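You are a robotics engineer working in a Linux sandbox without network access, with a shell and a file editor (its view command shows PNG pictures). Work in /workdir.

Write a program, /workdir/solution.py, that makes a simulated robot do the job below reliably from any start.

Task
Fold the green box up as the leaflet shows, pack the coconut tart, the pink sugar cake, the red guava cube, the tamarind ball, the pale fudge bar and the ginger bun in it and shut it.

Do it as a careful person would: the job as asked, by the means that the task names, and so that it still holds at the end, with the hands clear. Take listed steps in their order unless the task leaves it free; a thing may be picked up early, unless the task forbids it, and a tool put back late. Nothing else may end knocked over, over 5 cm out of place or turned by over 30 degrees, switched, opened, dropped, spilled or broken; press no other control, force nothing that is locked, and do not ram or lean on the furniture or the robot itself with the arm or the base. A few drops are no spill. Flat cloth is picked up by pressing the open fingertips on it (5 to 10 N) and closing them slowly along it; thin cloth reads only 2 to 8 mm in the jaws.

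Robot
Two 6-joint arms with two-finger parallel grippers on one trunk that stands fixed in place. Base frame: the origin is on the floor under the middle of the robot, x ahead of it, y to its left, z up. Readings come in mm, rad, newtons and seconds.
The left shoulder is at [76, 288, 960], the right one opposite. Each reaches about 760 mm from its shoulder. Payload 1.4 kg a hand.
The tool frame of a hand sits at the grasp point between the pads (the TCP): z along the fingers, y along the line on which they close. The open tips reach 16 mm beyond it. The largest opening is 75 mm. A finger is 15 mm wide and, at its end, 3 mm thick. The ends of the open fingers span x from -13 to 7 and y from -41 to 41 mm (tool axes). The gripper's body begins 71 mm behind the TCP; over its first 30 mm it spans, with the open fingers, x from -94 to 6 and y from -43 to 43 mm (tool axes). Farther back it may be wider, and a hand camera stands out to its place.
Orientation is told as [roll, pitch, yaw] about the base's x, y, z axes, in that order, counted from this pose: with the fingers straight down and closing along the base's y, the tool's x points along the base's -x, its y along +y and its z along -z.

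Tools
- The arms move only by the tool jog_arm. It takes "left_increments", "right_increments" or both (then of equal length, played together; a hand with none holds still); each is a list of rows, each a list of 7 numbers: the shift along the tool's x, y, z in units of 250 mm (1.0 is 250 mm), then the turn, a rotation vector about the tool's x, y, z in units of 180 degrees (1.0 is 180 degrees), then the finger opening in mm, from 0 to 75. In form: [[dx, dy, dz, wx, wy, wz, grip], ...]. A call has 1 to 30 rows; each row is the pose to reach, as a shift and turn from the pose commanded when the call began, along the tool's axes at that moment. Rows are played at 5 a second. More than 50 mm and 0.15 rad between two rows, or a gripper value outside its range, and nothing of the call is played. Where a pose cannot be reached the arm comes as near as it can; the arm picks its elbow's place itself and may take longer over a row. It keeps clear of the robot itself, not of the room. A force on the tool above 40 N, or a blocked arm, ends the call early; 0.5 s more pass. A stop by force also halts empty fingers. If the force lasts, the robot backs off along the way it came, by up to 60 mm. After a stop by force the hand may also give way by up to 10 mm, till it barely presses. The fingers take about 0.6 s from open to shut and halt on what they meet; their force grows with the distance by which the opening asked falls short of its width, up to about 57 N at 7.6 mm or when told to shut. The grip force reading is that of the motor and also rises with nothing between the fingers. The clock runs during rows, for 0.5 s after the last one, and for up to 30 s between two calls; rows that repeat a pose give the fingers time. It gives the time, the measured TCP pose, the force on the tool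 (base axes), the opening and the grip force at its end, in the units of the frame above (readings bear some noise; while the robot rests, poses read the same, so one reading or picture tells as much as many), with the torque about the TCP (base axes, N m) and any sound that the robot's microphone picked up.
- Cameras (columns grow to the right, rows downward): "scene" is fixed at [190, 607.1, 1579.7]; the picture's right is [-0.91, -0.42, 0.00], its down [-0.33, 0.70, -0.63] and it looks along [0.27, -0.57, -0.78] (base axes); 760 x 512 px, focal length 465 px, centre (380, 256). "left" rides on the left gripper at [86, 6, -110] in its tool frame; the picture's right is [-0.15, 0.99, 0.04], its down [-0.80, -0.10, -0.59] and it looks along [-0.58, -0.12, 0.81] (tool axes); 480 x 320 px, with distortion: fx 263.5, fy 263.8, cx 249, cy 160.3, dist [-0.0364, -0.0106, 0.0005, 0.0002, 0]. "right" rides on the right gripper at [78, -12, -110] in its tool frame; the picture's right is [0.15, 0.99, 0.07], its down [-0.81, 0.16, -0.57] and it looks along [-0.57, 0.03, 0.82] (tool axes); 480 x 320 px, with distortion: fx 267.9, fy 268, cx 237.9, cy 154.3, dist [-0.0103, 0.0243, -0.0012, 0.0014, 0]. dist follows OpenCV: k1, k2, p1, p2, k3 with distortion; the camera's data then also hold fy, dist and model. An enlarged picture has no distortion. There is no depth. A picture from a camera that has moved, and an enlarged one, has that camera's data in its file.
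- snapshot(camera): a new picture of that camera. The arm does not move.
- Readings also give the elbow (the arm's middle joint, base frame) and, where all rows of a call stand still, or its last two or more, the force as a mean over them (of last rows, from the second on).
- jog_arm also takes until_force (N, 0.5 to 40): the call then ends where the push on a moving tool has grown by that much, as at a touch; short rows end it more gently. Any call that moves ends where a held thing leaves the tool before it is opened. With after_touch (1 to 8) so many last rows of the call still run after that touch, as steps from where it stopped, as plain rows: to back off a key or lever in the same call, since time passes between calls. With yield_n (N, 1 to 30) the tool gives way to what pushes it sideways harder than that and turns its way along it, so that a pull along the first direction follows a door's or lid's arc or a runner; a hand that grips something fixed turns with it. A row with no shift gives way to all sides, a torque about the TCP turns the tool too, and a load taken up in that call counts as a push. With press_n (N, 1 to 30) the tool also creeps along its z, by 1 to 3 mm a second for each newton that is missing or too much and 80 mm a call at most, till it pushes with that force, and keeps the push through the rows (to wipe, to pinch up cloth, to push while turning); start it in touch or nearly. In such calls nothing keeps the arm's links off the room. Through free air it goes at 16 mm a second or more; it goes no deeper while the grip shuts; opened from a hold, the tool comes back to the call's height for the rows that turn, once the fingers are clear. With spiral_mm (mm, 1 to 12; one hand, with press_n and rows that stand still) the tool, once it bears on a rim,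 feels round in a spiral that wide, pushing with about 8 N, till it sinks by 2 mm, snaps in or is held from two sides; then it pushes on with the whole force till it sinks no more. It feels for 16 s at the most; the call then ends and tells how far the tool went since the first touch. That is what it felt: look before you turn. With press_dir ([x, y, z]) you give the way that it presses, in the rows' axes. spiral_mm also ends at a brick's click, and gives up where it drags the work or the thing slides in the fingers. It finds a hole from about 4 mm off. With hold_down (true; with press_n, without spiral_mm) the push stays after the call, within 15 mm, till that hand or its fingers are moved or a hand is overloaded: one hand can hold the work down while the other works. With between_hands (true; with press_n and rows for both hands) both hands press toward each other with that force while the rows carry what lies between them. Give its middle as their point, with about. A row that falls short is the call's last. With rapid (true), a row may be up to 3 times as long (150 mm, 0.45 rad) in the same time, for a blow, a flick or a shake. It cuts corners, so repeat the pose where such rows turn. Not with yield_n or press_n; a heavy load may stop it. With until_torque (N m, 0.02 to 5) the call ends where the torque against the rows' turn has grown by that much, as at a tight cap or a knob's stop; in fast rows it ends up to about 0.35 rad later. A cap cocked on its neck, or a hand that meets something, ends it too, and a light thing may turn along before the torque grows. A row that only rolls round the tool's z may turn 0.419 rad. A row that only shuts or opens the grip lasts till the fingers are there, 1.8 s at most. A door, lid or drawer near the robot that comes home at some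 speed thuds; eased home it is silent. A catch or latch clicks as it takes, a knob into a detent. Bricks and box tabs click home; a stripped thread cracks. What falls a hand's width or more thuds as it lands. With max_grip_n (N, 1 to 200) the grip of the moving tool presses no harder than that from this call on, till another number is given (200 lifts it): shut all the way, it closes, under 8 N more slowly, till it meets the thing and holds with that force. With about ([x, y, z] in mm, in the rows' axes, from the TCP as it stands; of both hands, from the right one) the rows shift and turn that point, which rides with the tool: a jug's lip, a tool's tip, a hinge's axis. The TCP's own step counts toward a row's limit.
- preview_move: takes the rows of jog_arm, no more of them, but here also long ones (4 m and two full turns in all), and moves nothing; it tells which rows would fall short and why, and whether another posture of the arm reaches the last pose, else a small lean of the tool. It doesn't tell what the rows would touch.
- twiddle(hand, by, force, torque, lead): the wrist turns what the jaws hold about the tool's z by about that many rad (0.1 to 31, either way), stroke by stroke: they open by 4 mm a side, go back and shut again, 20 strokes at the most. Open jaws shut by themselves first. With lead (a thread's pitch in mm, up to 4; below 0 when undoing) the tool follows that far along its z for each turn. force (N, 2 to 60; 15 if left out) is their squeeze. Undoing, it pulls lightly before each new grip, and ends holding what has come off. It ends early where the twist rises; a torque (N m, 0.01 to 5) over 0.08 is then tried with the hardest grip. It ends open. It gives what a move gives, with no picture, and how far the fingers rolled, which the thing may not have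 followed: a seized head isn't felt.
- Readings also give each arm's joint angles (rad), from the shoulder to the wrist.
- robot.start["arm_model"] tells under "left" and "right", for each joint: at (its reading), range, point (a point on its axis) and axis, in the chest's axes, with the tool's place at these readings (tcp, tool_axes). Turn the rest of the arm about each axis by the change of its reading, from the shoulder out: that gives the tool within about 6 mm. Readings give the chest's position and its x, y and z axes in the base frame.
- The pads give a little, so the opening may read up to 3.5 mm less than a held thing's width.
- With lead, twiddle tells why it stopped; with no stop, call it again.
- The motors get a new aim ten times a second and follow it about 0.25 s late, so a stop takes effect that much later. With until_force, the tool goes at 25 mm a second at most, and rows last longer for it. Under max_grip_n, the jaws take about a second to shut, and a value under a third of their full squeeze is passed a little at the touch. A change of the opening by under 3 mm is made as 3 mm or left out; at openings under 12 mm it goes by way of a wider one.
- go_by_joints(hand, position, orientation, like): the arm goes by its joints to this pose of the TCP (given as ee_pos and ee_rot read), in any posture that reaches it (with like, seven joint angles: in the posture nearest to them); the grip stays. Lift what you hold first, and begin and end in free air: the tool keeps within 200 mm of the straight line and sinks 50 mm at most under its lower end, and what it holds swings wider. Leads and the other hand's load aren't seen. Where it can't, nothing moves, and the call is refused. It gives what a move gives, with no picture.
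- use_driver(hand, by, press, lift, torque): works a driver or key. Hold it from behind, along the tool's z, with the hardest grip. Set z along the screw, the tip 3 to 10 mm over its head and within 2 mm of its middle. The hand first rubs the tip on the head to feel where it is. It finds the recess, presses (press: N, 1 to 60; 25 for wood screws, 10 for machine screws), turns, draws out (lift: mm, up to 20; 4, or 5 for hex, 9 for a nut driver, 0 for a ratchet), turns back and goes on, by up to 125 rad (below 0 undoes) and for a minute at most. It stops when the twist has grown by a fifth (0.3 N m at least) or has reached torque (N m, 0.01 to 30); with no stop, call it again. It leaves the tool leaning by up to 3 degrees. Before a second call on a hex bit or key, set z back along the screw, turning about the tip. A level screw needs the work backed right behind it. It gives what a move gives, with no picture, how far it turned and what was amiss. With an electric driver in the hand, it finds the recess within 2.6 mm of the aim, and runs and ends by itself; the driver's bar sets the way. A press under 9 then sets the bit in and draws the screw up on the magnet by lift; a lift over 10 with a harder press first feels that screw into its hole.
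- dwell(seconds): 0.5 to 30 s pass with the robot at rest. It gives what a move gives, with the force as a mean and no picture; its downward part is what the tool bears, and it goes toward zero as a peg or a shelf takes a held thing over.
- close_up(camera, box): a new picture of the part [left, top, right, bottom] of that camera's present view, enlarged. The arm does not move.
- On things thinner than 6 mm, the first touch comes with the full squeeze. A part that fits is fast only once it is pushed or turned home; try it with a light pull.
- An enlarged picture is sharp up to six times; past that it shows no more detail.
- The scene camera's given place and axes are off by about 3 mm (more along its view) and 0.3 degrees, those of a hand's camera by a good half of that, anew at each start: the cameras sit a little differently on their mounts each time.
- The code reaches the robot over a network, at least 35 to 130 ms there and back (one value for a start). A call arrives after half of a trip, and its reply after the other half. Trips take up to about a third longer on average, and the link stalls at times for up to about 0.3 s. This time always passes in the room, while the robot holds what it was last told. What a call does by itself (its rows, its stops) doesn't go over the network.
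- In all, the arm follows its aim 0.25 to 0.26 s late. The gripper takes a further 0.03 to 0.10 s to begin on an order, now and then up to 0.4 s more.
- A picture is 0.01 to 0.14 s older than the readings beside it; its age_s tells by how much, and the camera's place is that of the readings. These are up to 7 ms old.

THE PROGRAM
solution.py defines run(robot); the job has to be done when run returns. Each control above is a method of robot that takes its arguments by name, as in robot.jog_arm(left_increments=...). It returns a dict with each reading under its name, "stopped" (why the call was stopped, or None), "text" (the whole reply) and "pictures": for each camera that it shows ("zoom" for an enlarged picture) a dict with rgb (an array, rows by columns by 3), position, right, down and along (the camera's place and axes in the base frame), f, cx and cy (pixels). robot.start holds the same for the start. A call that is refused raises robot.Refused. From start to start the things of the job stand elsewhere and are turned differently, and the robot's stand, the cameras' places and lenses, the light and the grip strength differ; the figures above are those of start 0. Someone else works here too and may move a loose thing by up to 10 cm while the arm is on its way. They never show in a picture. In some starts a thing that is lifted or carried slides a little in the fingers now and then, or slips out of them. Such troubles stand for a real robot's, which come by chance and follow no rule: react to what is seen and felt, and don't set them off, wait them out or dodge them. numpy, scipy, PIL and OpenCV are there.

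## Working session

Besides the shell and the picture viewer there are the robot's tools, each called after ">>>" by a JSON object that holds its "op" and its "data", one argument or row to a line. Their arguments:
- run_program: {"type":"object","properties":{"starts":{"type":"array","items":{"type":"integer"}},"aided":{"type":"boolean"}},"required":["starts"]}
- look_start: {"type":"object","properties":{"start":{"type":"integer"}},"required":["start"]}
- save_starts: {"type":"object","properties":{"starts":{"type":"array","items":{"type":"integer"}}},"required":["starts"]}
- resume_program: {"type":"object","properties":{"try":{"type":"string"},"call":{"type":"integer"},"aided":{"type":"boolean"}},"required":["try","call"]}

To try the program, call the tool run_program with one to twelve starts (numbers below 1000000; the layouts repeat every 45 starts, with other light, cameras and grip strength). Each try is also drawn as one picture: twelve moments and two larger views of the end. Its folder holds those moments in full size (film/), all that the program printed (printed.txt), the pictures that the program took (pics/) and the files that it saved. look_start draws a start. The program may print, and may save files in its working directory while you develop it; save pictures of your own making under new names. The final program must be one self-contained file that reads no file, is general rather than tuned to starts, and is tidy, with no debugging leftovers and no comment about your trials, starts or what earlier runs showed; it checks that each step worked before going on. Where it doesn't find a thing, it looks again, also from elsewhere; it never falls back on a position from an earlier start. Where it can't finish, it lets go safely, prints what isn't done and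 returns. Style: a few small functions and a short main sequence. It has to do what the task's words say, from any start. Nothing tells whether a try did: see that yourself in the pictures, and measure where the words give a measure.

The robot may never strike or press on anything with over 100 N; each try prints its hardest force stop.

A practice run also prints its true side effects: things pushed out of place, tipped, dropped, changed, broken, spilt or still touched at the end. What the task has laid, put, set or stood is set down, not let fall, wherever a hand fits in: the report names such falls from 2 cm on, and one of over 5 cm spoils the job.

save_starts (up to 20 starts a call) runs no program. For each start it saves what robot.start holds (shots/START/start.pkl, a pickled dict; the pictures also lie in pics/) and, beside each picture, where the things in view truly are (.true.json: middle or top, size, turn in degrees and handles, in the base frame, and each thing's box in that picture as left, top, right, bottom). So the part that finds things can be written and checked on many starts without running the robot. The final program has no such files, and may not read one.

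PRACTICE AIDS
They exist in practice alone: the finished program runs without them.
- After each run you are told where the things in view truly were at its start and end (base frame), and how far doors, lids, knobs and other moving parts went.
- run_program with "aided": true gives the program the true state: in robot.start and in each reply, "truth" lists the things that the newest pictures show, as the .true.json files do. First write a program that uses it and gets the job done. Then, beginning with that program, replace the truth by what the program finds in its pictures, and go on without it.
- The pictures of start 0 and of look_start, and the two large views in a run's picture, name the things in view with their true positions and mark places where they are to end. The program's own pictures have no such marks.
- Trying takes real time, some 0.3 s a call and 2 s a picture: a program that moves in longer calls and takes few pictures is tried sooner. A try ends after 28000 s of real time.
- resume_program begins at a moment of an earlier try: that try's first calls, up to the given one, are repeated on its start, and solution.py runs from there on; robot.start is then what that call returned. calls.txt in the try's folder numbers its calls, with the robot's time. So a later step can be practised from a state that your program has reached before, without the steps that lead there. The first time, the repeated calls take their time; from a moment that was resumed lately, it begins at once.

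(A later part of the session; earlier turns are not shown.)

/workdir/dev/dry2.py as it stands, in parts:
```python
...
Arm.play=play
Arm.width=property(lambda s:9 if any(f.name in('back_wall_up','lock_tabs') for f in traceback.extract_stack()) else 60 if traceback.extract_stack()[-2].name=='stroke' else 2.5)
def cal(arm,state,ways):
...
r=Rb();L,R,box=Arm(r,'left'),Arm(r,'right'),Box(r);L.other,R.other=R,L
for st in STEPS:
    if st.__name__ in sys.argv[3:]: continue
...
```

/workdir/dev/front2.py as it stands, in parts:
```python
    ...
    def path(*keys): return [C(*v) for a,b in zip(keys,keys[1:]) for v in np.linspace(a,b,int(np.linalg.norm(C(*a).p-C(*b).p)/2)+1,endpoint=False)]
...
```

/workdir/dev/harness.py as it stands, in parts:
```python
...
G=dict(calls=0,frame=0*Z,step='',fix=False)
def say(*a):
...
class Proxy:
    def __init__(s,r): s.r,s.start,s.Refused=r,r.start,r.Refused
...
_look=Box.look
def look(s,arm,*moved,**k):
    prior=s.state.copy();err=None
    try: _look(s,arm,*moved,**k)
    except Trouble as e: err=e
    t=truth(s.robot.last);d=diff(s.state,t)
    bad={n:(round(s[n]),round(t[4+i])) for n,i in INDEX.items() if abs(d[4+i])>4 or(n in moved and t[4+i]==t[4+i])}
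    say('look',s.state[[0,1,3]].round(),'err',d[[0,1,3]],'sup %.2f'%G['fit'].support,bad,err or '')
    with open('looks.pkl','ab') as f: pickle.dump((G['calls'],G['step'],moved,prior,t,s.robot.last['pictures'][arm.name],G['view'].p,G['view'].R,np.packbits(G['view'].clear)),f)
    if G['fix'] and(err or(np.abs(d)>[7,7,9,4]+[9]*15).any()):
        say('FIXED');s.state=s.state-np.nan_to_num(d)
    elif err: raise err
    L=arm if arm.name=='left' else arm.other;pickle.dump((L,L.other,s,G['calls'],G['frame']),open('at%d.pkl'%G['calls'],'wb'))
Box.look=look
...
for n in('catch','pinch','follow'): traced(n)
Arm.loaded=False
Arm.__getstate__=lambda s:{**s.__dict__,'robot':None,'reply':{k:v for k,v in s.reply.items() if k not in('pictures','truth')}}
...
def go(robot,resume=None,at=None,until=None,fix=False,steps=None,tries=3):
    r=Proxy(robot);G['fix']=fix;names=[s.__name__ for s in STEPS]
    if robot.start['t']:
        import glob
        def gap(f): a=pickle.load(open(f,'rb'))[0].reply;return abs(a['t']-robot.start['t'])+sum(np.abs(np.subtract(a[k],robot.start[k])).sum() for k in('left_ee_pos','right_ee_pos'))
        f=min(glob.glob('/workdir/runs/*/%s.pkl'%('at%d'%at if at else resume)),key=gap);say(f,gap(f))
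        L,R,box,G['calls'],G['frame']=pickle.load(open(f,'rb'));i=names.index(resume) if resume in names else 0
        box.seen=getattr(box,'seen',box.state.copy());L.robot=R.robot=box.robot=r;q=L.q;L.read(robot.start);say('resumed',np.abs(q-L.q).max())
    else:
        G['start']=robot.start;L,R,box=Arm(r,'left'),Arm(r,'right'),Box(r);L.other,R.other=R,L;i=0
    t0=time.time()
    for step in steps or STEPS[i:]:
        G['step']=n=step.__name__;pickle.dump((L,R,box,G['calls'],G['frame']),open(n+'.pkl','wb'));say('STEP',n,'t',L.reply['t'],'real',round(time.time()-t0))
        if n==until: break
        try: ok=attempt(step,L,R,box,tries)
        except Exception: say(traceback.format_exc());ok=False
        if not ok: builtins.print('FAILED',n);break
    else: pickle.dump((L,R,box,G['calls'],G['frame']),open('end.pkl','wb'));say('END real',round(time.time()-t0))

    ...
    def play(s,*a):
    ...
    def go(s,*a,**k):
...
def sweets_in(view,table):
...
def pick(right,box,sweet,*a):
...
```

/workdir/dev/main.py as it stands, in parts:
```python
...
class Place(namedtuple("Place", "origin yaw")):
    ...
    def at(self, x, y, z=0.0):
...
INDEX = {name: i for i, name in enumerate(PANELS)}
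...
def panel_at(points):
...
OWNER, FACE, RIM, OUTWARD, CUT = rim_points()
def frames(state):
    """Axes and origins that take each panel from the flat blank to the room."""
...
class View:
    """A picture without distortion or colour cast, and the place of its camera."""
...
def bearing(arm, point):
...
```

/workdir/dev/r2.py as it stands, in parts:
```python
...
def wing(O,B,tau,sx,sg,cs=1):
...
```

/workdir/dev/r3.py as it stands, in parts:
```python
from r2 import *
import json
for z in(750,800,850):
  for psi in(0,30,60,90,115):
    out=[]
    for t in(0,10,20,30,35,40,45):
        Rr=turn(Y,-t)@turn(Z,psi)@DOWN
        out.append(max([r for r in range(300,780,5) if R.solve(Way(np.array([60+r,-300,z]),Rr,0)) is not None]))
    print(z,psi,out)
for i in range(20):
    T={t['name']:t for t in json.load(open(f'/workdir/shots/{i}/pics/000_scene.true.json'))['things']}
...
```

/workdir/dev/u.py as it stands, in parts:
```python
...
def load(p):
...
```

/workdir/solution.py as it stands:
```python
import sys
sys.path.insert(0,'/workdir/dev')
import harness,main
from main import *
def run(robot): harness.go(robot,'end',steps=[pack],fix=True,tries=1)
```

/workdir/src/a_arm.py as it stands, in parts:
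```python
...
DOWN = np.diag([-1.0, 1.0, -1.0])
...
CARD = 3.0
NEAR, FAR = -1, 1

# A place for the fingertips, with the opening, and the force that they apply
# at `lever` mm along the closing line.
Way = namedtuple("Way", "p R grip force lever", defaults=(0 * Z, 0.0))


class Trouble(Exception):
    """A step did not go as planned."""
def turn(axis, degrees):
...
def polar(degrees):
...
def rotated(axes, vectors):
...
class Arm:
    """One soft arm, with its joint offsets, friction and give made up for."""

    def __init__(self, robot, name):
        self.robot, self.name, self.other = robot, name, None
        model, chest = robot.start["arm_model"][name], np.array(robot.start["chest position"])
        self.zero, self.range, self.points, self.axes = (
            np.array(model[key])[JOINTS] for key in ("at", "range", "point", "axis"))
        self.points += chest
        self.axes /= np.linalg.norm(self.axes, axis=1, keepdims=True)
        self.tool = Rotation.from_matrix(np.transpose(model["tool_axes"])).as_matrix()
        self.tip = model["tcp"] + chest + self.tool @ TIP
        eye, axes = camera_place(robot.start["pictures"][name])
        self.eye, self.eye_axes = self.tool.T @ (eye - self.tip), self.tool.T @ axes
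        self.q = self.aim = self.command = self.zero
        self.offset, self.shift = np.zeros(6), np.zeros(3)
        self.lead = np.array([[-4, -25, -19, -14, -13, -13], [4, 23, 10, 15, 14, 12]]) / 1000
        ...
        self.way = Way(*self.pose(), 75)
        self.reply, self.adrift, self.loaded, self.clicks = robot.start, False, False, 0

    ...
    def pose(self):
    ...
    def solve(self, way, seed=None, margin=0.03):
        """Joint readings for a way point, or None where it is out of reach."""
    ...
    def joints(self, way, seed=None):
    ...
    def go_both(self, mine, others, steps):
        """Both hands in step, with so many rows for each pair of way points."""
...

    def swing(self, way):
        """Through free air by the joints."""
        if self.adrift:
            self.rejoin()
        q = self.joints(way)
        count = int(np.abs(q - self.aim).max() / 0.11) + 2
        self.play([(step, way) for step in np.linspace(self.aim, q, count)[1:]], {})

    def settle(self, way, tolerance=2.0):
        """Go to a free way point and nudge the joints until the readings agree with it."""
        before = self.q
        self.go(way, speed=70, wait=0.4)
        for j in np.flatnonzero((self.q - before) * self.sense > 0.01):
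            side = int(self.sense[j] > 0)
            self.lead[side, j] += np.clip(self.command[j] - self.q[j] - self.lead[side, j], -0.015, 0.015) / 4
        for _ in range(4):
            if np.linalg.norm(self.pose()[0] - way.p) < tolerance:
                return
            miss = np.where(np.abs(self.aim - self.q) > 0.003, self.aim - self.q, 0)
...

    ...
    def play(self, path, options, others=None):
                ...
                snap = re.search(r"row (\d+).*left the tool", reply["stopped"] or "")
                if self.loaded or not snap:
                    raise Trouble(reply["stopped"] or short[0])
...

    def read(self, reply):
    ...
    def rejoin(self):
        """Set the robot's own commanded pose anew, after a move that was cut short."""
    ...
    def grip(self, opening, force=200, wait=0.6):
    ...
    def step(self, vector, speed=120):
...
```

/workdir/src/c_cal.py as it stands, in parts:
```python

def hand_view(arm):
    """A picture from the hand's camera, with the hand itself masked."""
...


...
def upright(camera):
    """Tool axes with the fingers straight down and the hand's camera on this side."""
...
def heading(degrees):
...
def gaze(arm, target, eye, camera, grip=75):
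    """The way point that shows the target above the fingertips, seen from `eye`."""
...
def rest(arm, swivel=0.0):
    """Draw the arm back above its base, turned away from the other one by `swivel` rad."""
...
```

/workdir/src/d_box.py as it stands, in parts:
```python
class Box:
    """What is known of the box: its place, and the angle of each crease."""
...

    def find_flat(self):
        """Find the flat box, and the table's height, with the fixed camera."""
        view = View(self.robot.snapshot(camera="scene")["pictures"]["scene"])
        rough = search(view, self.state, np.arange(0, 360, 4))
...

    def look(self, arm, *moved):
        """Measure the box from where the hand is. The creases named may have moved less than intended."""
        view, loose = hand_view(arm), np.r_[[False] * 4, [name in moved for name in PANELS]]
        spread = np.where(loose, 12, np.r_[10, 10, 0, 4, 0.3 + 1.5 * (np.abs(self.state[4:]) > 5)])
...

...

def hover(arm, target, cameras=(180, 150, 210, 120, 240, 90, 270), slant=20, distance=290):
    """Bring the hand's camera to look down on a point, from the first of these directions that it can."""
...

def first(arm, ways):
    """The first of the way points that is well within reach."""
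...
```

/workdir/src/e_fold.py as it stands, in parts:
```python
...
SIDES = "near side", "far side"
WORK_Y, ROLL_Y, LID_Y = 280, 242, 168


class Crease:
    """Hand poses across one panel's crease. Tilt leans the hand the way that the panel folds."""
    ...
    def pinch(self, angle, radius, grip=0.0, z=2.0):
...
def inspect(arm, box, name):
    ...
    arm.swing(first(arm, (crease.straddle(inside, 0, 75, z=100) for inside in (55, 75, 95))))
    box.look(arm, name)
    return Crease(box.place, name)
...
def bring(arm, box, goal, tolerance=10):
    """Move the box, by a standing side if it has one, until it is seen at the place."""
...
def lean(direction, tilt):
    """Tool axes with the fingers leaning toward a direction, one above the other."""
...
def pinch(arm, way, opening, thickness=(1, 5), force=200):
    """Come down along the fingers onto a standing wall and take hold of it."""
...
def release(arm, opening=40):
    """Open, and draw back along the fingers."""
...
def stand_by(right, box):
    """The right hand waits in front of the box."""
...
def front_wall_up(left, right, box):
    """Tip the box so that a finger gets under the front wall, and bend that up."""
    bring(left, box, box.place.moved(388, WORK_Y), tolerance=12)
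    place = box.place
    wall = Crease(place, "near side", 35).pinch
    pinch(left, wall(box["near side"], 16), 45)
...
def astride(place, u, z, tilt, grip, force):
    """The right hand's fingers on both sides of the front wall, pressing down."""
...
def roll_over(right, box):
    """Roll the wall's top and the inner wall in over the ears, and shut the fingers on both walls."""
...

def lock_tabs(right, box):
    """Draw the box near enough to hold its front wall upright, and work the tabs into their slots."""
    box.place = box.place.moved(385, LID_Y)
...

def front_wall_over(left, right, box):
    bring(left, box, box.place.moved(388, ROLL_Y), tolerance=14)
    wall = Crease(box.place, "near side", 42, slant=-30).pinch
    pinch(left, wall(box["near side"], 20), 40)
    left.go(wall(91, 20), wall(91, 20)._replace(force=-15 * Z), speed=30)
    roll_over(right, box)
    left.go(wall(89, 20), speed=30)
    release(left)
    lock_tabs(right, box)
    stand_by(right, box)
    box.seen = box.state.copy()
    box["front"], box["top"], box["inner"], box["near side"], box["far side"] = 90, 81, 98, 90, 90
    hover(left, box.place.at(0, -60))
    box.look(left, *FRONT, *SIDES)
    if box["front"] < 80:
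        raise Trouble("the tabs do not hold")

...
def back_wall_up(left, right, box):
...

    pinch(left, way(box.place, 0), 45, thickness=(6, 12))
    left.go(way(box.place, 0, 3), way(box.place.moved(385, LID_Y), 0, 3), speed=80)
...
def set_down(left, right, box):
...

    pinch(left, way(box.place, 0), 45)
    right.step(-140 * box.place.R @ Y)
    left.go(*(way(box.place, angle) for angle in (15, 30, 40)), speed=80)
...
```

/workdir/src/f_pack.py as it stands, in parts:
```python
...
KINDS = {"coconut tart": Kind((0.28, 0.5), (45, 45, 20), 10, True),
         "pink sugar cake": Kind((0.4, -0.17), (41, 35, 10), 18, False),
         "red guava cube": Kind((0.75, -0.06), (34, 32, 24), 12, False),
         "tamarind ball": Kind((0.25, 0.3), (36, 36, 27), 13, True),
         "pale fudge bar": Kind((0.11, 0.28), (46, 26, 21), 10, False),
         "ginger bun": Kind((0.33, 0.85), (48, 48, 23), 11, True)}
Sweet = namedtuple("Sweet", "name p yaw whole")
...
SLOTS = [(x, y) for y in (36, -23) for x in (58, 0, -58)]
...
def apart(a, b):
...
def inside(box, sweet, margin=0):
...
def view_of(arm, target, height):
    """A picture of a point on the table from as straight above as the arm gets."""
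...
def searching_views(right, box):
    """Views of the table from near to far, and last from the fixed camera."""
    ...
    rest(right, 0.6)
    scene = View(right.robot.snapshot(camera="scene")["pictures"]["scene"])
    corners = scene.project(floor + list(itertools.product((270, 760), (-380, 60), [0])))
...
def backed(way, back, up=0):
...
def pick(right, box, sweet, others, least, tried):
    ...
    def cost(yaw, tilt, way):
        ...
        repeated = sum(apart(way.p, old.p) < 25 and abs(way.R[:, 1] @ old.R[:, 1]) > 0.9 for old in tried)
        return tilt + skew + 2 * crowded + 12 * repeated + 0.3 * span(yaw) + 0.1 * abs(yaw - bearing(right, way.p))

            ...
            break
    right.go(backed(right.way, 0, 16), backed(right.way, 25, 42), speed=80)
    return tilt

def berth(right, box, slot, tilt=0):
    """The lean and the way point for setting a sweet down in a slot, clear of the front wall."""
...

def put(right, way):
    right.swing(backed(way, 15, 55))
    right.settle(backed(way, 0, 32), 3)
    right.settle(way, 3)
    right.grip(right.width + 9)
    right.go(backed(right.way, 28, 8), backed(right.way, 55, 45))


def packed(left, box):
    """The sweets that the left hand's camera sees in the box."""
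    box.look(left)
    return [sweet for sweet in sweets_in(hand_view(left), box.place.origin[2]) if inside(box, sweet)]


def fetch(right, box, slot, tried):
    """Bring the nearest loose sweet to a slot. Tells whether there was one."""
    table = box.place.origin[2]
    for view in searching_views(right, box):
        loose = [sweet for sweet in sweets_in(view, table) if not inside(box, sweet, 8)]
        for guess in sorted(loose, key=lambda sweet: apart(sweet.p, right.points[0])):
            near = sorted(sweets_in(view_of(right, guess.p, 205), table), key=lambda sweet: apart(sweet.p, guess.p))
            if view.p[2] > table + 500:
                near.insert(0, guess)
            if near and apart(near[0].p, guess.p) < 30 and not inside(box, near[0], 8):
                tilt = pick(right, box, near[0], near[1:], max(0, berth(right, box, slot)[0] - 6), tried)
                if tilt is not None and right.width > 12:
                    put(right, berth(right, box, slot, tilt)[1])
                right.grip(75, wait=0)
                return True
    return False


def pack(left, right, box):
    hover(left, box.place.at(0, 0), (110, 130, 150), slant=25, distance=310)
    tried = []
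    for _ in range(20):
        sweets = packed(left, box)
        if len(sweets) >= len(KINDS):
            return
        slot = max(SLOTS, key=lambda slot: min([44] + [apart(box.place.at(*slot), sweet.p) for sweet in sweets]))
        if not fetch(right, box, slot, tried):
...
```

```bash
cd /workdir && diff runs/096_start0/solution.py runs/097_start0/solution.py | cut -c1-200; for r in 094 096 097 098 099; do echo $r; sed -E 's/\. / /g;s/\.\]/]/g;s/ +/ /g' runs/${r}_start0/printed.txt | cut -c1-120; done; python3 dev/mont.py 97 4 360 '*' ':12'
```

```text
1c1
< import sys,os,re
---
> import sys,os
3a4
> LID=('back wall','lid','left lid wing','right lid wing')
5,26c6,36
<     x=Ex(robot);L,R=x.L,x.R
<     L.swing(home(L,-.6))
<     def pv(a,*ws):
<         qs=[a.solve(w) for w in ws]
<         if any(q is None for q in qs): return 'X'
<         c=a.command;rows=a.rows([(q,0) for q in qs]);a.command=c
<         t=robot.preview_move(**{a.name+'_increments':rows})['text']
<         m=re.findall(r'short by ([\d.]+)',t);return ('b' if 'body' in t else 'o' if 'other arm' in t else '')+m[-1][:-2] if m else '.'
<     def T(P,side,b,l,lam,out=30,cam=1,tau=21):
<         y,z=[81.5,1.5]+43.5*polar(b)+100*polar(b+l)+38*polar(b+l+90)
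<         return Way(P.at(side*(101+out),y,z),P.R@turn(X,-lam)@turn(Y,tau*side)@upright(cam*Y),0)
<     R.swing(Way(np.array([330,0,880.]),turn(Z,45)@DOWN,0))
<     for cx in(425,445):
<       for yaw in(62,72,84):
<         P=Place(np.array([cx,205,736.3]),yaw)
<         for cam in(1,-1): print(cx,yaw,cam,*[pv(R,T(P,-1,48,26,lam,cam=cam)) for lam in(20,30,40,50,60,70)])
<     for y in(-150,-50,0,50,100):
<         o=[]
<         for z in(760,850,950):
<             Rr=turn(Z,75)@DOWN;w=Way(np.array([60,y,z*1.]),Rr,0)
<             o.append(pv(R,w._replace(p=w.p+170*X),w))
<         print(y,*o)
---
>     x=Ex(robot);L,R=x.L,x.R;P=x.look()
>     def st(t):
>         Q=x.look();print(t,angs(x,LID),Q.origin[:2].round(),Q.yaw,boxpose(robot.snapshot(camera='scene'))[2])
>     Q=Place(np.array([425,205,P.origin[2]]),62)
>     if P.yaw>70:
>         side=lambda P:Crease(P,(106.5,-10),X,Y)
>         c=side(P);L.swing(c.pinch(100,140,36));L.settle(c.pinch(90,55,36),3);L.go(c.pinch(90,27,36));grip(L,0)
>         L.go(*(side(Place(P.origin+t*(Q.origin-P.origin),P.yaw+t*(Q.yaw-P.yaw))).pinch(90,28) for t in(.25,.5,.75,1)),speed=70);L.settle(L.way,3)
>         grip(L,36);L.go(side(Q).pinch(90,70,36),L.way._replace(p=Q.at(160,20,120),grip=0))
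>     P=x.look() if robot.start['t'] else Q
>     b0,l0=[v or d for v,d in zip(angs(x,LID[:2]),(48,26))];print(P,b0,l0)
>     def T(side,b,l,out=0,f=0,dn=0,tau=21):
>         y,z=[81.5,1.5]+43.5*polar(b)+(92+6*side)*polar(b+l)+38*polar(b+l+90)
>         lam=np.interp(b+l,[74,150,175],[74,3,0] if side>0 else [47,-24,-12])
>         return Way(P.at(side*(101+out+(21-tau)*.75),y,z),P.R@turn(X,-lam)@turn(Y,tau*side)@upright(Y),0,P.R@[-side*f,0,-dn])
>     for a,sd in((L,1),(R,-1)):
>         a.swing(T(sd,b0,l0,70));a.settle(T(sd,b0,l0,38),3)
>     keys=[(b0,l0,28,0,0,21),(b0+3,l0+3,0,8,0,21),(72,40,0,8,0,21),(88,50,0,8,.5,21),(90,62,0,8,1,21),(90,64,0,8,1,6),(90,86,0,8,2,6)]
>     fix=np.zeros((2,3))
>     for i,(a,b) in enumerate(zip(keys,keys[1:])):
>         for k in np.linspace(a,b,5)[1:]:
>             ws=[T(sd,*k) for sd in(1,-1)]
>             L.go_both(*([w._replace(p=w.p+P.R@f)] for w,f in zip(ws,fix)),3)
>             e=np.array([P.R.T@(w.p-h.pose()[0]) for w,h in zip(ws,(L,R))]);e0=e.round()
>             e[:,0]=e[:,0].mean()
>             if i<2: e[:,2]-=e[:,2].mean()
>             fix+=.6*e
>         print(*-e0,end=' ');st(b[1]);[robot.snapshot(camera=h) for h in('left','right')]
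>         if e0[0,0]-e0[1,0]>45: break
>     L.go_both(*([h.way._replace(force=0*Z,p=h.pose()[0]+o*sd*P.R@X) for o in(0,20)] for h,sd in((L,1),(R,-1))),4);st('off')
>     L.go(T(1,90,86,40,tau=6)._replace(R=T(1,60,60).R));park(x);st('end')
094
Place(origin=array([426 , 207 , 736.3]), yaw=63.0) 47.8 25.7
Traceback (most recent call last):
 File "solution.py", line 22, in run
 a.swing(T(sd,b0,l0,70));a.settle(T(sd,b0,l0,38),3)
 ~~~~~~~^^^^^^^^^^^^^^^^
 File "/workdir/dev/core.py", line 127, in swing
 self.play([(step, way) for step in np.linspace(self.aim, q, count)[1:]], {})
 ~~~~~~~~~^^^^^^^^^^^^^^^^^^^^^^^^^^^^^^^^^^^^^^^^^^^^^^^^^^^^^^^^^^^^^^^^^^^
 File "/workdir/dev/ex.py", line 11, in play
 try: _play(s,*a)
 ~~~~~^^^^^^
 File "/workdir/dev/core.py", line 183, in play
 raise Trouble(reply["stopped"] or [l for l in reply["text"].split("\n") if "out of reach" in l][0])
core.Trouble: right hand out of reach, approached as far as the arm can: row 8 (row 8: the arm would meet the robot's bo
096
425 62 1 b5 b25
425 62 -1 b12 118 129
425 72 1 b4 b21
425 72 -1 b18 b29
425 84 1 b4 b15
425 84 -1 X X X X X X
445 62 1 b5 b24
445 62 -1 115 126
445 72 1 b4 b20
445 72 -1 b7 X
445 84 1 .
445 84 -1 X X X X X X
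-150 b138 b107 .
-50 b135 b104 .
0 b135 b103 .
50 b134 b103 X
100 b134 b101 X
097
Place(origin=array([426 , 207 , 736.3]), yaw=63.0) 47.8 25.7
[-7 -2 4] [3 2 6] 28.7 [48.9, 25.2, 98.2, 93.5] [423 201] 61.0 0
[-9 -2 6] [ 6 -0 10] 40 [70.2, 33.9, 98.3, 95.9] [427 202] 63.0 0
[-7 -2 -1] [13 -3 2] 50 [79.1, 54.3, 97.6, 95.8] [426 206] 64.0 0
[-11 2 0] [11 -3 1] 62 [85.0, 61.2, 96.3, 95.8] [418 206] 65.0 0
Traceback (most recent call last):
 File "solution.py", line 28, in run
 L.go_both(*([w._replace(p=w.p+P.R@f)] for w,f in zip(ws,fix)),3)
 ~~~~~~~~~^^^^^^^^^^^^^^^^^^^^^^^^^^^^^^^^^^^^^^^^^^^^^^^^^^^^^^^
 File "/workdir/dev/core.py", line 119, in go_both
 self.play(self.lines(mine, 0, steps), {}, self.other.lines(others, 0, steps))
 ~~~~~~~~~~~~~~~~^^^^^^^^^^^^^^^^^^
 File "/workdir/dev/core.py", line 107, in lines
 q = self.joints(way, q)
 File "/workdir/dev/core.py", line 93, in joints
 raise Trouble(f"the {self.name} hand cannot reach {np.round(way.p)}")
core.Trouble: the right hand cannot reach [392 105 770]
098
Place(origin=array([426 , 207 , 736.3]), yaw=63.0) 47.8 25.7
[-8 -1 4] [2 2 5] 28.7 [49.5, 24.8, 98.0, 93.6] [421 200] 61.0 0
[-9 -3 6] [5 0 8] 40 [70.5, 33.5, 96.8, 96.2] [427 202] 63.0 0
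[-6 -4 -0] [13 -1 3] 50 [79.4, 53.7, 97.5, 95.6] [426 206] 63.0 0
[-11 3 -1] [10 -2 1] 62 [86.7, 59.7, 96.6, 96.2] [417 206] 65.0 0
[3 4 0] [17 3 12] 64 [86.0, 62.5, 93.4, 87.2] [409 215] 60.0 4
[ 3 -2 20] [17 -6 25] 86 [84.7, 65.4, 92.0, 87.2] [408 219] 58.0 0
off [83.0, 65.8, 85.7, 86.8] [413 230] 54.0 0
end [83.2, 67.4, 85.8, 86.6] [409 230] 54.0 0
099
STATE OFF 18.0
85 [84.9, 67.7, 98.4, 86.1, 86.5] [396 194] 47.0 0 [ 1 0 87]
65 [90.3, 73.5, 98.4, 86.5, 86.8] [396 194] 47.0 0 [-0 -5 67]
48 [90.6, 85.8, 98.4, 87.0, 87.1] [396 194] 47.0 0 [-0 -9 48]
46 [90.6, 90.1, 98.4, 87.3, 87.3] [396 194] 47.0 0 [-1 -9 41]
46 [90.5, 92.1, 98.4, 87.4, 87.4] [396 194] 47.0 0 [-1 -8 38]
off [90.3, 92.3, 98.4, 87.4, 87.4] [396 194] 47.0 0 [ 1 -12 98]
wait [90.3, 92.3, 98.4, 87.4, 87.4] [396 194] 47.0 0 [-2 -5 99]
wait [90.3, 92.3, 98.4, 87.4, 87.4] [396 194] 47.0 0 [-0 -7 99]
wait [90.3, 92.3, 98.4, 87.4, 87.4] [396 194] 47.0 0 [-0 -7 99]
end [90.3, 92.3, 98.4, 87.4, 87.4] [396 194] 47.0 0 [ 40 498 239]
/workdir/runs/097_start0 12
```

View /tmp/m.png

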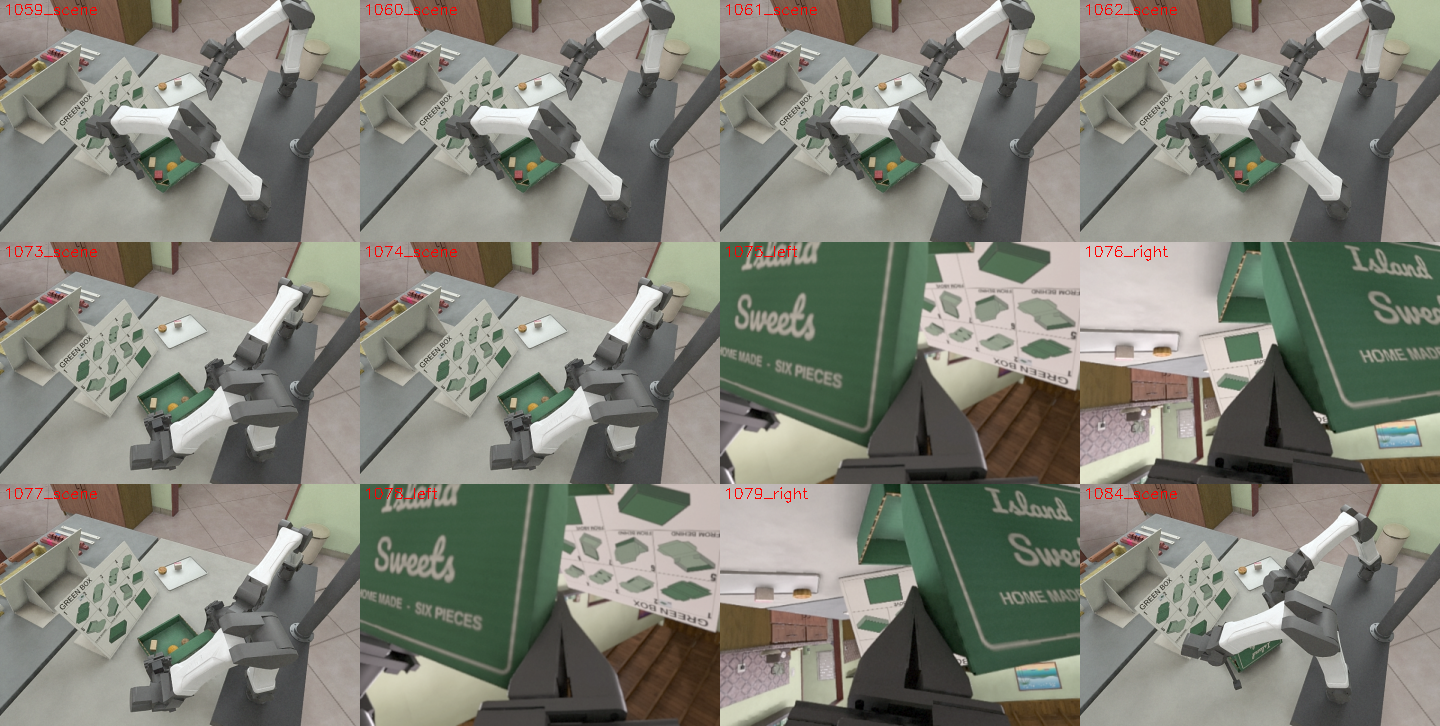

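```bash
cd /workdir && python3 - <<'E'
import re
s=open('src/a_arm.py').read()
a=s.index("    def swing(");b=s.index("    def settle(")
s=s[:a]+'''    def swing(self, way):
        """Through free air by the joints, and over the box if that is in the way."""
        if self.adrift:
            self.rejoin()
        routes = []
        for lift in 0, 45, 90, 140:
            level = min(self.way.p[2], way.p[2]) + lift
            ends = [self.solve(end._replace(p=np.maximum(end.p, [-np.inf, -np.inf, level]))) for end in (self.way, way)]
            corners = [self.aim] + [q for q in ends if lift and q is not None] + [self.joints(way)]
            route = np.vstack([np.linspace(a, b, int(np.abs(b - a).max() / 0.022) + 2)[1:]
                               for a, b in zip(corners, corners[1:])])
            touches = self.box.touches(np.vstack([p + HAND @ R.T for p, R, _ in map(self.forward, route + self.offset)]))
            routes.append((touches, lift, route[::-5][::-1]))
            if not touches:
                break
        self.play([(q, way) for q in min(routes)[2]], {})

'''+s[b:]
s=s.replace('''    def __init__(self, robot, name):
        self.robot, self.name, self.other = robot, name, None''','''    def __init__(self, robot, name, box):
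        self.robot, self.name, self.box, self.other = robot, name, box, None''')
s=s.replace("NEAR, FAR = -1, 1\n",'''NEAR, FAR = -1, 1
# Points on the fingers, the gripper's body and its camera, from the fingertips.
HAND = np.array([point for part in ([(0,), (-35, 0, 35), (0, -25, -50)], [(-45,), (-40, 0, 40), (-45,)],
                                    [(-94, -45, 5), (-45, 0, 45), (-80, -115)], [(60, 100), (-20, 20), (-110, -145)])
                 for point in itertools.product(*part)])
''').replace("robot.start, False, False, 0","robot.start, False, None, 0").replace("self.reply, self.adrift, self.loaded, self.clicks","self.reply, self.adrift, self.taken_at, self.clicks").replace("if self.loaded or not snap","if self.taken_at or not snap")
open('src/a_arm.py','w').write(s)

s=open('src/d_box.py').read()
s=s.replace('''    def find_flat(self):''','''    def touches(self, points):
        """How many of the points come near a panel."""
        axes, origins = frames(self.state)
        local = (points - origins[:, None]) @ axes
        return np.sum((np.abs(local[..., 2]) < 12) & (panel_at(local) == np.arange(len(axes))[:, None]))

    def find_flat(self):''')
s=s.replace('''    def look(self, arm, *moved):
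        """Measure the box from where the hand is. The creases named may have moved less than intended."""
        view, loose = hand_view(arm), np.r_''','''    def look(self, view, *moved):
        """Measure the box in a view. The creases named may have moved less than intended."""
        loose = np.r_''')
s=s.replace('View(self.robot.snapshot(camera="scene")["pictures"]["scene"])','scene_view(self.robot)')
a=s.index("def hover(");b=s.index("def first(")
s=s[:a]+'''def survey(arm, box, spot, *moved, slant=20, side=180):
    """Measure the box from above a spot on it, with the camera as nearly as may be on the given side."""
    axes, origins = frames(box.state)
    target = box.place.at(*spot)
    distance = max(290, (rotated(axes[OWNER], RIM) + origins[OWNER] - target)[:, 2].max() + 175)
    sides = box.place.yaw + side + np.array([0, -30, 30, -60, 60, -90, 90])
    ways = (gaze(arm, target + 25 * heading(side), target + distance * turn(heading(side + 90), slant + more) @ Z,
                 heading(side)) for side in sides for more in (0, -10, 10, -20, 20))
    arm.swing(first(arm, (way for way in ways if (way.p - 180 * way.R[:, 2])[0] > 210)))
    view = hand_view(arm)
    box.look(view, *moved)
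    return view


'''+s[b:]
open('src/d_box.py','w').write(s)

s=open('src/c_cal.py').read()
s=s.replace('''def hand_view(arm):''','''def scene_view(robot):
    return View(robot.snapshot(camera="scene")["pictures"]["scene"])


def hand_view(arm):''')
open('src/c_cal.py','w').write(s)

s=open('src/e_fold.py').read()
s=re.sub(r'hover\((\w+), box\.place\.at(\(.*?\))(, distance=330)?\)\n +box\.look\(\w+(.*)\)',r'survey(\1, box, \2\4)',s)
s=s.replace("box.look(arm, name)","box.look(hand_view(arm), name)")
s=s.replace('''bend that up."""
''','''bend that up."""
    if box["front"] > 20:
        return
''')
a=s.index("def front_wall_over(");b=s.index("    lock_tabs(right, box)\n")
s=s[:a]+'''def front_wall_over(left, right, box):
    if box["front"] < 80:
        bring(left, box, box.place.moved(388, ROLL_Y), tolerance=14)
        wall = Crease(box.place, "near side", 42, slant=-30).pinch
        pinch(left, wall(box["near side"], 20), 40)
        left.go(wall(91, 20), wall(91, 20)._replace(force=-15 * Z), speed=30)
        roll_over(right, box)
        left.go(wall(89, 20), speed=30)
        release(left)
    else:
        rest(left, 0.6)
        pinch(right, astride(box.place, -4, 16, 0, 0, 0), 45, thickness=(6, 14))
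'''+s[b:]
s=s.replace('''    if box["front"] < 80:
        raise''','''    if box["front"] < 80 or not right.clicks:
        raise''')
s=s.replace('''    pinch(left, way(box.place, 0), 45, thickness=(6, 12))''','''    if box["base"] > 30:
        return
    pinch(left, way(box.place, 0), 45, thickness=(6, 12))''')
s=s.replace('''    survey(left, box, (0, 170), "base")
''','''    survey(left, box, (0, 170), "base")
    if box["base"] < 30:
        raise Trouble("the tray does not stay tipped")
''')
a=s.index("    pinch(left, way(box.place, 0), 45)\n    right.step(-140")
s=s[:a]+'''    if box["base"] > 15:
        pinch(left, way(box.place, 0), 45)
        right.step(-140 * box.place.R @ Y)
        left.go(*(way(box.place, angle) for angle in (15, 30, 40)), speed=80)
        box.place, box["base"], box["back"] = box.place.moved(*PACKING), 0, 37
        left.go(way(box.place, 40))
        release(left, 45)
    stand_by(right, box)
    survey(left, box, (0, 20), "back")
    if box["back"] < 25:
        raise Trouble("the back wall does not stay up")
'''
s=s.replace("280, 242, 168\n","280, 242, 168\nPACKING, CLOSING = (365, 170), (425, 205, 62)\n")
open('src/e_fold.py','w').write(s)

s=open('src/f_pack.py').read()
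s=s.replace('View(right.robot.snapshot(camera="scene")["pictures"]["scene"])','scene_view(right.robot)')
s=s.replace('''    right.go(backed(right.way, 0, 16), backed(right.way, 25, 42), speed=80)
    return tilt''','''    return tilt''')
a=s.index("def put(")
s=s[:a]+'''def put(right, way):
    right.swing(backed(way, 15, 55))
    right.settle(backed(way, 0, 32), 3)
    if right.width > 12:
        right.settle(way, 3)
    right.taken_at = None
    right.grip(right.width + 9)
    right.go(backed(right.way, 28, 8), backed(way, 55, 45))


def transfer(right, way):
    """Lift the held sweet and set it down. If it slips out, the hand goes up and it is looked for again."""
    right.taken_at = right.way
    try:
        right.go(backed(right.way, 0, 16), backed(right.way, 25, 42), speed=80)
        if right.width > 12:
            put(right, way)
    except Trouble as trouble:
        if "left the tool" not in str(trouble):
            raise
        right.taken_at = None
        right.go(backed(right.way._replace(grip=60), 40, 35))
    right.taken_at = None
    right.grip(75, wait=0)


def packed(left, box):
    """The sweets that the left hand's camera sees in the box."""
    view = survey(left, box, (15, 5), slant=5, side=110)
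    rest(left, 0.8)
    return [sweet for sweet in sweets_in(view, box.place.origin[2]) if inside(box, sweet)]


def fetch(right, box, slot, tried):
    """Bring the nearest loose sweet to a slot. Tells whether there was one."""
    table = box.place.origin[2]
    for view in searching_views(right, box):
        loose = [sweet for sweet in sweets_in(view, table) if not inside(box, sweet, 8)]
        for guess in sorted(loose, key=lambda sweet: apart(sweet.p, right.points[0])):
            near = sorted(sweets_in(view_of(right, guess.p, 205), table), key=lambda sweet: apart(sweet.p, guess.p))
            if near and apart(near[0].p, guess.p) < 30 and not inside(box, near[0], 8):
                tilt = pick(right, box, near[0], near[1:], max(0, berth(right, box, slot)[0] - 6), tried)
                if tilt is not None:
                    transfer(right, berth(right, box, slot, tilt)[1])
                return True
    return False


def pack(left, right, box):
    tried = []
    for _ in range(20):
        rest(right, -0.3)
        sweets = packed(left, box)
        if len(sweets) >= len(KINDS):
            return
        slot = max(SLOTS, key=lambda slot: min([44] + [apart(box.place.at(*slot), sweet.p) for sweet in sweets]))
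        if not fetch(right, box, slot, tried):
            break
    raise Trouble(f"only {len(sweets)} sweets are seen in the box")
'''
open('src/f_pack.py','w').write(s)
E
cat > src/g_shut.py <<'E'


# ---------------------------------------------------------------- shutting

WINGS = "near wing", "far wing"


def on_lid(place, back, lid, x, along, depth):
    """A point so far along the lid from its crease, and so deep under it."""
    return place.at(x, *([81.5, CARD / 2] + 43.5 * polar(back) + along * polar(back + lid) + depth * polar(back + lid + 90)))


def lid_over(left, right, box):
    """Push the lid over until it stands up by itself. The right hand keeps the box from sliding."""
    def way(back, lid, tilt, off=0, beyond=0, force=0):
        slope = max(0, 109 - tilt - back - lid)
        along, depth = np.array([154 + beyond, -4 - off]) - 27 * polar(slope)
        R = place.R @ turn(X, -tilt) @ turn(Y, -15 - max(0, tilt) / 3) @ DOWN
        return Way(on_lid(place, back, lid, 0, along, depth), R, 0, force * place.R @ [0, *polar(back + lid + 90 + slope)])

    def stop(y, z):
        return Way(place.at(0, y, z), lean(place.yaw + 80, 48), 0)

    if box["back"] + box["lid"] > 62:
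        return
    bring(left, box, box.place.moved(*PACKING), tolerance=20)
    place, now = box.place, (box["back"], box["lid"], 70 - box["back"] - box["lid"])
    right.swing(stop(-130, 90))
    right.settle(stop(-95, 30), 3)
    right.go(stop(-82, 30), speed=30)
    left.swing(way(*now, off=15, beyond=70))
    left.go(way(*now, off=15))
    keys = (60, 3, 8), (75, 5, -9), (88, 8, -22), (88, 28, -22), (88, 45, -15), (88, 54, -8)
    left.go(way(*now), *(way(*key, force=2) for key in keys), speed=80, wait=10)
    box["back"], box["lid"] = 48, 26
    left.go(way(70, 45, -15), way(52, 30, -5), way(52, 28, -5, off=25), way(52, 28, -5, off=25, beyond=60), speed=60)
    right.go(stop(-110, 40), stop(-220, 150))
    survey(left, box, (0, 20), "back", "lid", slant=10)
    if box["back"] + box["lid"] < 62:
        raise Trouble("the lid does not stand up")


def at_wing(place, side, back, lid, off, squeeze, down):
    """Shut fingers laid on the outside of a wing."""
    tilt = np.interp(back + lid, [74, 150], [74, 3] if side == FAR else [47, -24])
    R = place.R @ turn(X, -tilt) @ turn(Y, 21 * side) @ upright(Y)
    return Way(on_lid(place, back, lid, side * (101 + off), 92 + 6 * side, 38), R, 0, place.R @ [-side * squeeze, 0, -down])


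def wings_in(left, right, box):
    """Squeeze the wings between both hands and lower the lid until they are between the side walls."""
    bring(left, box, box.place.moved(*CLOSING), tolerance=9)
    place, now, hands = box.place, np.array([box["back"], box["lid"]]), {left: FAR, right: NEAR}
    for arm, side in hands.items():
        arm.swing(at_wing(place, side, *now, 70, 0, 0))
        arm.settle(at_wing(place, side, *now, 38, 0, 0), 3)
    keys = (*now, 28, 0, 0), (*(now + 3), 0, 8, 0), (72, 40, 0, 8, 0), (88, 50, 0, 8, 0.5), (90, 62, 0, 8, 1), (90, 70, 0, 8, 1)
    trims = np.zeros((2, 3))
    for key in np.vstack([np.linspace(a, b, 5)[1:] for a, b in zip(keys, keys[1:])]):
        ways = [at_wing(place, side, *key) for side in hands.values()]
        left.go_both(*([way._replace(p=way.p + place.R @ trim)] for way, trim in zip(ways, trims)), 3)
        misses = np.array([way.p - arm.pose()[0] for way, arm in zip(ways, hands)]) @ place.R
        misses[:, 0] = misses[:, 0].mean()
        misses[:, 2] -= misses[:, 2].mean() * (key[4] == 0)
        trims = np.clip(trims + 0.6 * misses, -25, 25)
    left.go_both(*([arm.way._replace(p=arm.pose()[0] + place.R @ [side * off, 0, up], force=0 * Z)
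                    for off, up in ((0, 0), (20, 5), (35, 60))] for arm, side in hands.items()), 4)
    box["back"], box["lid"], box["near wing"], box["far wing"] = 84, 65, 86, 86
    rest(right, -0.3)
    survey(left, box, (0, 0), "back", "lid", *WINGS, slant=25)
    if not tucked(box):
        raise Trouble("the wings are not inside the walls")


def tucked(box):
    return box["back"] + box["lid"] > 130 and min(box[wing] for wing in WINGS) > 72


def shut(left, right, box):
    def way(z):
        return Way(box.place.at(0, -8, z), DOWN, 0)

    if box["back"] + box["lid"] < 130:
        wings_in(left, right, box)
    left.swing(way(140))
    left.settle(way(110), 4)
    left.go(*(way(z)._replace(force=-force * Z) for z, force in ((85, 2), (48, 3), (46, 9))), speed=30, wait=4)
    home = left.pose()[0][2] < way(48).p[2]
    left.go(way(50), way(110))
    box["back"], box["lid"] = 90, 91
    survey(left, box, (0, 0), "back", "lid", *WINGS, slant=35)
    if not (home and tucked(box) and box["back"] + box["lid"] > 174):
        raise Trouble("the lid is not shut")
E
cat > src/z_main.py <<'E'


# ---------------------------------------------------------------- the job

STEPS = [get_bearings, sides_up, ears_in, front_wall_up, front_wall_over, back_wall_up,
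         wings_up, flap_in, set_down, pack, lid_over, shut]


def worked(robot, action, *arguments, **options):
    try:
        action(*arguments, **options)
    except (Trouble, robot.Refused) as trouble:
        print(f"{action.__name__}: {trouble}")
        return False
    return True


def let_go(arm, box):
    """Put back a held sweet, stop pressing, open the hand and draw it clear."""
    if arm.taken_at:
        worked(box.robot, put, arm, arm.taken_at)
    arm.taken_at = None
    if arm.way.p[2] < box.place.origin[2] + 150:
        worked(box.robot, arm.step, 0 * Z, speed=60)
        worked(box.robot, release, arm, max(arm.width + 5, 40))
    worked(box.robot, rest, arm, 0.3)


def find_again(left, box):
    """Look at the box from one side after another, and between these with the fixed camera."""
    moved = [name for name, i in INDEX.items() if box[name] != box.seen[4 + i]]
    for side in 180, 130, 230:
        if worked(box.robot, survey, left, box, (0, 170 if box["base"] > 15 else 0), *moved, side=side):
            return True
        worked(box.robot, rest, left, -1.3 if box["base"] < 15 else 2.0)
        worked(box.robot, box.look, scene_view(box.robot), *moved)
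    return False


def attempt(step, left, right, box, tries=4):
    for _ in range(tries):
        if worked(box.robot, step, left, right, box):
            return True
        for arm in [left] if box["base"] > 30 else [right, left]:  # the right hand props a tipped tray
            let_go(arm, box)
        if step is not get_bearings and not find_again(left, box):
            break
    return False


def run(robot):
    box = Box(robot)
    left, right = Arm(robot, "left", box), Arm(robot, "right", box)
    left.other, right.other = right, left
    undone = list(itertools.dropwhile(lambda step: attempt(step, left, right, box), STEPS))
    for arm in left, right:
        let_go(arm, box)
    print("Not done: " + ", ".join(step.__name__ for step in undone) if undone else "The box is folded, packed and shut.")
E
sh dev/build.sh; grep -n "hover\|box.look\|survey(" src/e_fold.py
python3 - <<'E'
s=open('/workdir/dev/harness.py').read()
s=s.replace("def look(s,arm,*moved,**k):\n    prior=s.state.copy();err=None\n    try: _look(s,arm,*moved,**k)","def look(s,view,*moved,**k):\n    prior=s.state.copy();err=None\n    try: _look(s,view,*moved,**k)")
s=s.replace("s.robot.last['pictures'][arm.name]","[*s.robot.last['pictures'].values()][0]").replace("L=arm if arm.name=='left' else arm.other;","L=G['L'];")
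s=s.replace("L,R,box=Arm(r,'left'),Arm(r,'right'),Box(r);","box=Box(r);L,R=Arm(r,'left',box),Arm(r,'right',box);").replace("    t0=time.time()\n","    t0=time.time();G['L']=L;L.box=R.box=box\n").replace("Arm.loaded=False","Arm.taken_at=None")
s=s.replace("say('FIXED');s.state=s.state-np.nan_to_num(d)","say('FIXED');s.state=s.state-np.nan_to_num(d);s.seen=s.state.copy()")
open('/workdir/dev/harness.py','w').write(s)
s=open('/workdir/dev/dry2.py').read()
s=s.replace("L,R,box=Arm(r,'left'),Arm(r,'right'),Box(r);","box=Box(r);L,R=Arm(r,'left',box),Arm(r,'right',box);").replace("=='stroke' else 2.5","=='stroke' else 40 if any(f.name=='pack' for f in traceback.extract_stack()) else 2.5")
s=s.replace("for st in STEPS:",'''import json
T={}
for c in('scene','left','right'): T.update({t['name']:Sweet(t['name'],np.array(t['centre']),t['yaw'],True) for t in json.load(open(f'/workdir/shots/{sys.argv[1]}/pics/000_{c}.true.json'))['things'] if t['name'] in KINDS})
main.sweets_in=lambda v,z:list(T.values())
_put=main.put
def put(R,way):
    s=min(T.values(),key=lambda s:apart(s.p,R.taken_at.p));T[s.name]=s._replace(p=way.p);_put(R,way)
main.put=put
for st in STEPS:''')
open('/workdir/dev/dry2.py','w').write(s)
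E
time python3 dev/dry2.py 8;  python3 dev/dry2.py 5 | tail -3
```

```text
90:    box.look(hand_view(arm), name)
162:        survey(arm, box, (0, 170 if box["base"] > 15 else 20))
173:    survey(left, box, (0, 20), *SIDES)
245:        survey(left, box, (side * 40, 0), *ears)
315:    survey(left, box, (0, -60), "front")
383:    survey(left, box, (0, -60), *FRONT, *SIDES)
412:    survey(left, box, (0, 170), "base")
454:    survey(left, box, (0, 20), "back")
get_bearings 45 {}
sides_up 91 {'z': (24, 'sides_up:821>fold_up:754'), 'plate': (34, 'fold_up:747>catch:717')}
ears_in 46 {'z': (29, 'ears_in:881>hold_down:851'), 'hands': (33, 'ears_in:884>ear_in:869')}
front_wall_up 22 {}
front_wall_over 35 {'hands': (43, 'front_wall_over:1015>roll_over:988')}
back_wall_up 12 {}
wings_up 90 {}
flap_in 52 {'z': (34, 'flap_in:1069>fold_up:754')}
set_down 11 {}
pack 111 {'z': (14, 'fetch:1286>pick:1228'), 'plate': (1, 'transfer:1261>put:1252')}
lid_over 9 {}
TROUBLE the left hand cannot reach [504. 304. 810.] ['shut:1387', 'wings_in:1369', 'go_both:150']
shut 133 {'plate': (18, 'shut:1387>wings_in:1358')}
lid_over 9 {}
TROUBLE the left hand cannot reach [506. 307. 814.] ['shut:1387', 'wings_in:1369', 'go_both:150']
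shut 133 {'plate': (8, 'shut:1387>wings_in:1358')}
real	0m17.184s
user	0m17.265s
sys	0m0.148s
```

```bash
cd /workdir && sed -n '1252p;1228p' dev/main.py; cat > /tmp/r.py <<'E'
import sys,pickle,time
sys.path.insert(0,'/workdir/dev')
import harness
from main import *
from builtins import print
L,R,box,_,_=pickle.load(open('/workdir/runs/116_start3/end.pkl','rb'))
for s in SLOTS:
    print(s,[(t,round(np.degrees(np.arctan2(-w.R[1,0],-w.R[0,0]))),round((w.p+HAND@w.R.T)[:,0].min())) for t,w in(berth(R,box,s,k) for k in(0,42))])
for c in((425,205,62),(435,205,62),(415,205,62),(425,205,57),(425,205,67),(420,205,68),(430,215,68)):
  P=box.place.moved(*c)
  print(c,[[max([-1]+[d for d in range(0,60,3) if a.solve((w:=at_wing(P,sd,*k,0,0))._replace(p=w.p+d*heading(bearing(a,w.p)))) is not None]) for k in((48,26,70),(48,26,0),(72,40,0),(88,50,0),(90,62,0),(90,70,0),(90,70,35))] for a,sd in((L,1),(R,-1))],[round(((w:=at_wing(P,sd,48,26,70,0,0)).p+HAND@w.R.T)[:,0].min()) for sd in(1,-1)])
E
python3 /tmp/r.py
```

```text
    right.settle(way, 3)
    right.go(backed(right.way, 28, 8), backed(way, 55, 45))
(58, 36) [(33, 54, 316), (33, 54, 316)]
(0, 36) [(24, 59, 274), (30, 59, 269)]
(-58, 36) [(18, 52, 208), (30, 52, 197)]
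(58, -23) [(21, 51, 320), (39, 51, 307)]
(0, -23) [(15, 55, 276), (39, 55, 258)]
(-58, -23) [(6, 61, 237), (39, 61, 212)]
(425, 205, 62) [[57, 57, 57, 48, 0, 6, -1], [57, 57, 57, 57, 57, 57, 57]] [286, 82]
(435, 205, 62) [[57, 57, 57, 39, -1, -1, -1], [57, 57, 57, 57, 54, 57, 57]] [296, 92]
(415, 205, 62) [[57, 57, 57, 57, 9, 15, -1], [57, 57, 57, 57, 57, 57, 57]] [276, 72]
(425, 205, 57) [[57, 57, 57, 33, -1, -1, -1], [57, 51, 57, 57, 57, 57, 57]] [313, 76]
(425, 205, 67) [[57, 57, 57, 57, 15, 18, 0], [57, 57, 57, 57, 42, 42, 57]] [260, 91]
(420, 205, 68) [[57, 57, 57, 57, 24, 27, 6], [57, 57, 57, 57, 42, 45, 57]] [250, 89]
(430, 215, 68) [[57, 57, 57, 57, 12, 15, -1], [57, 57, 57, 48, 27, 30, 57]] [260, 99]
```

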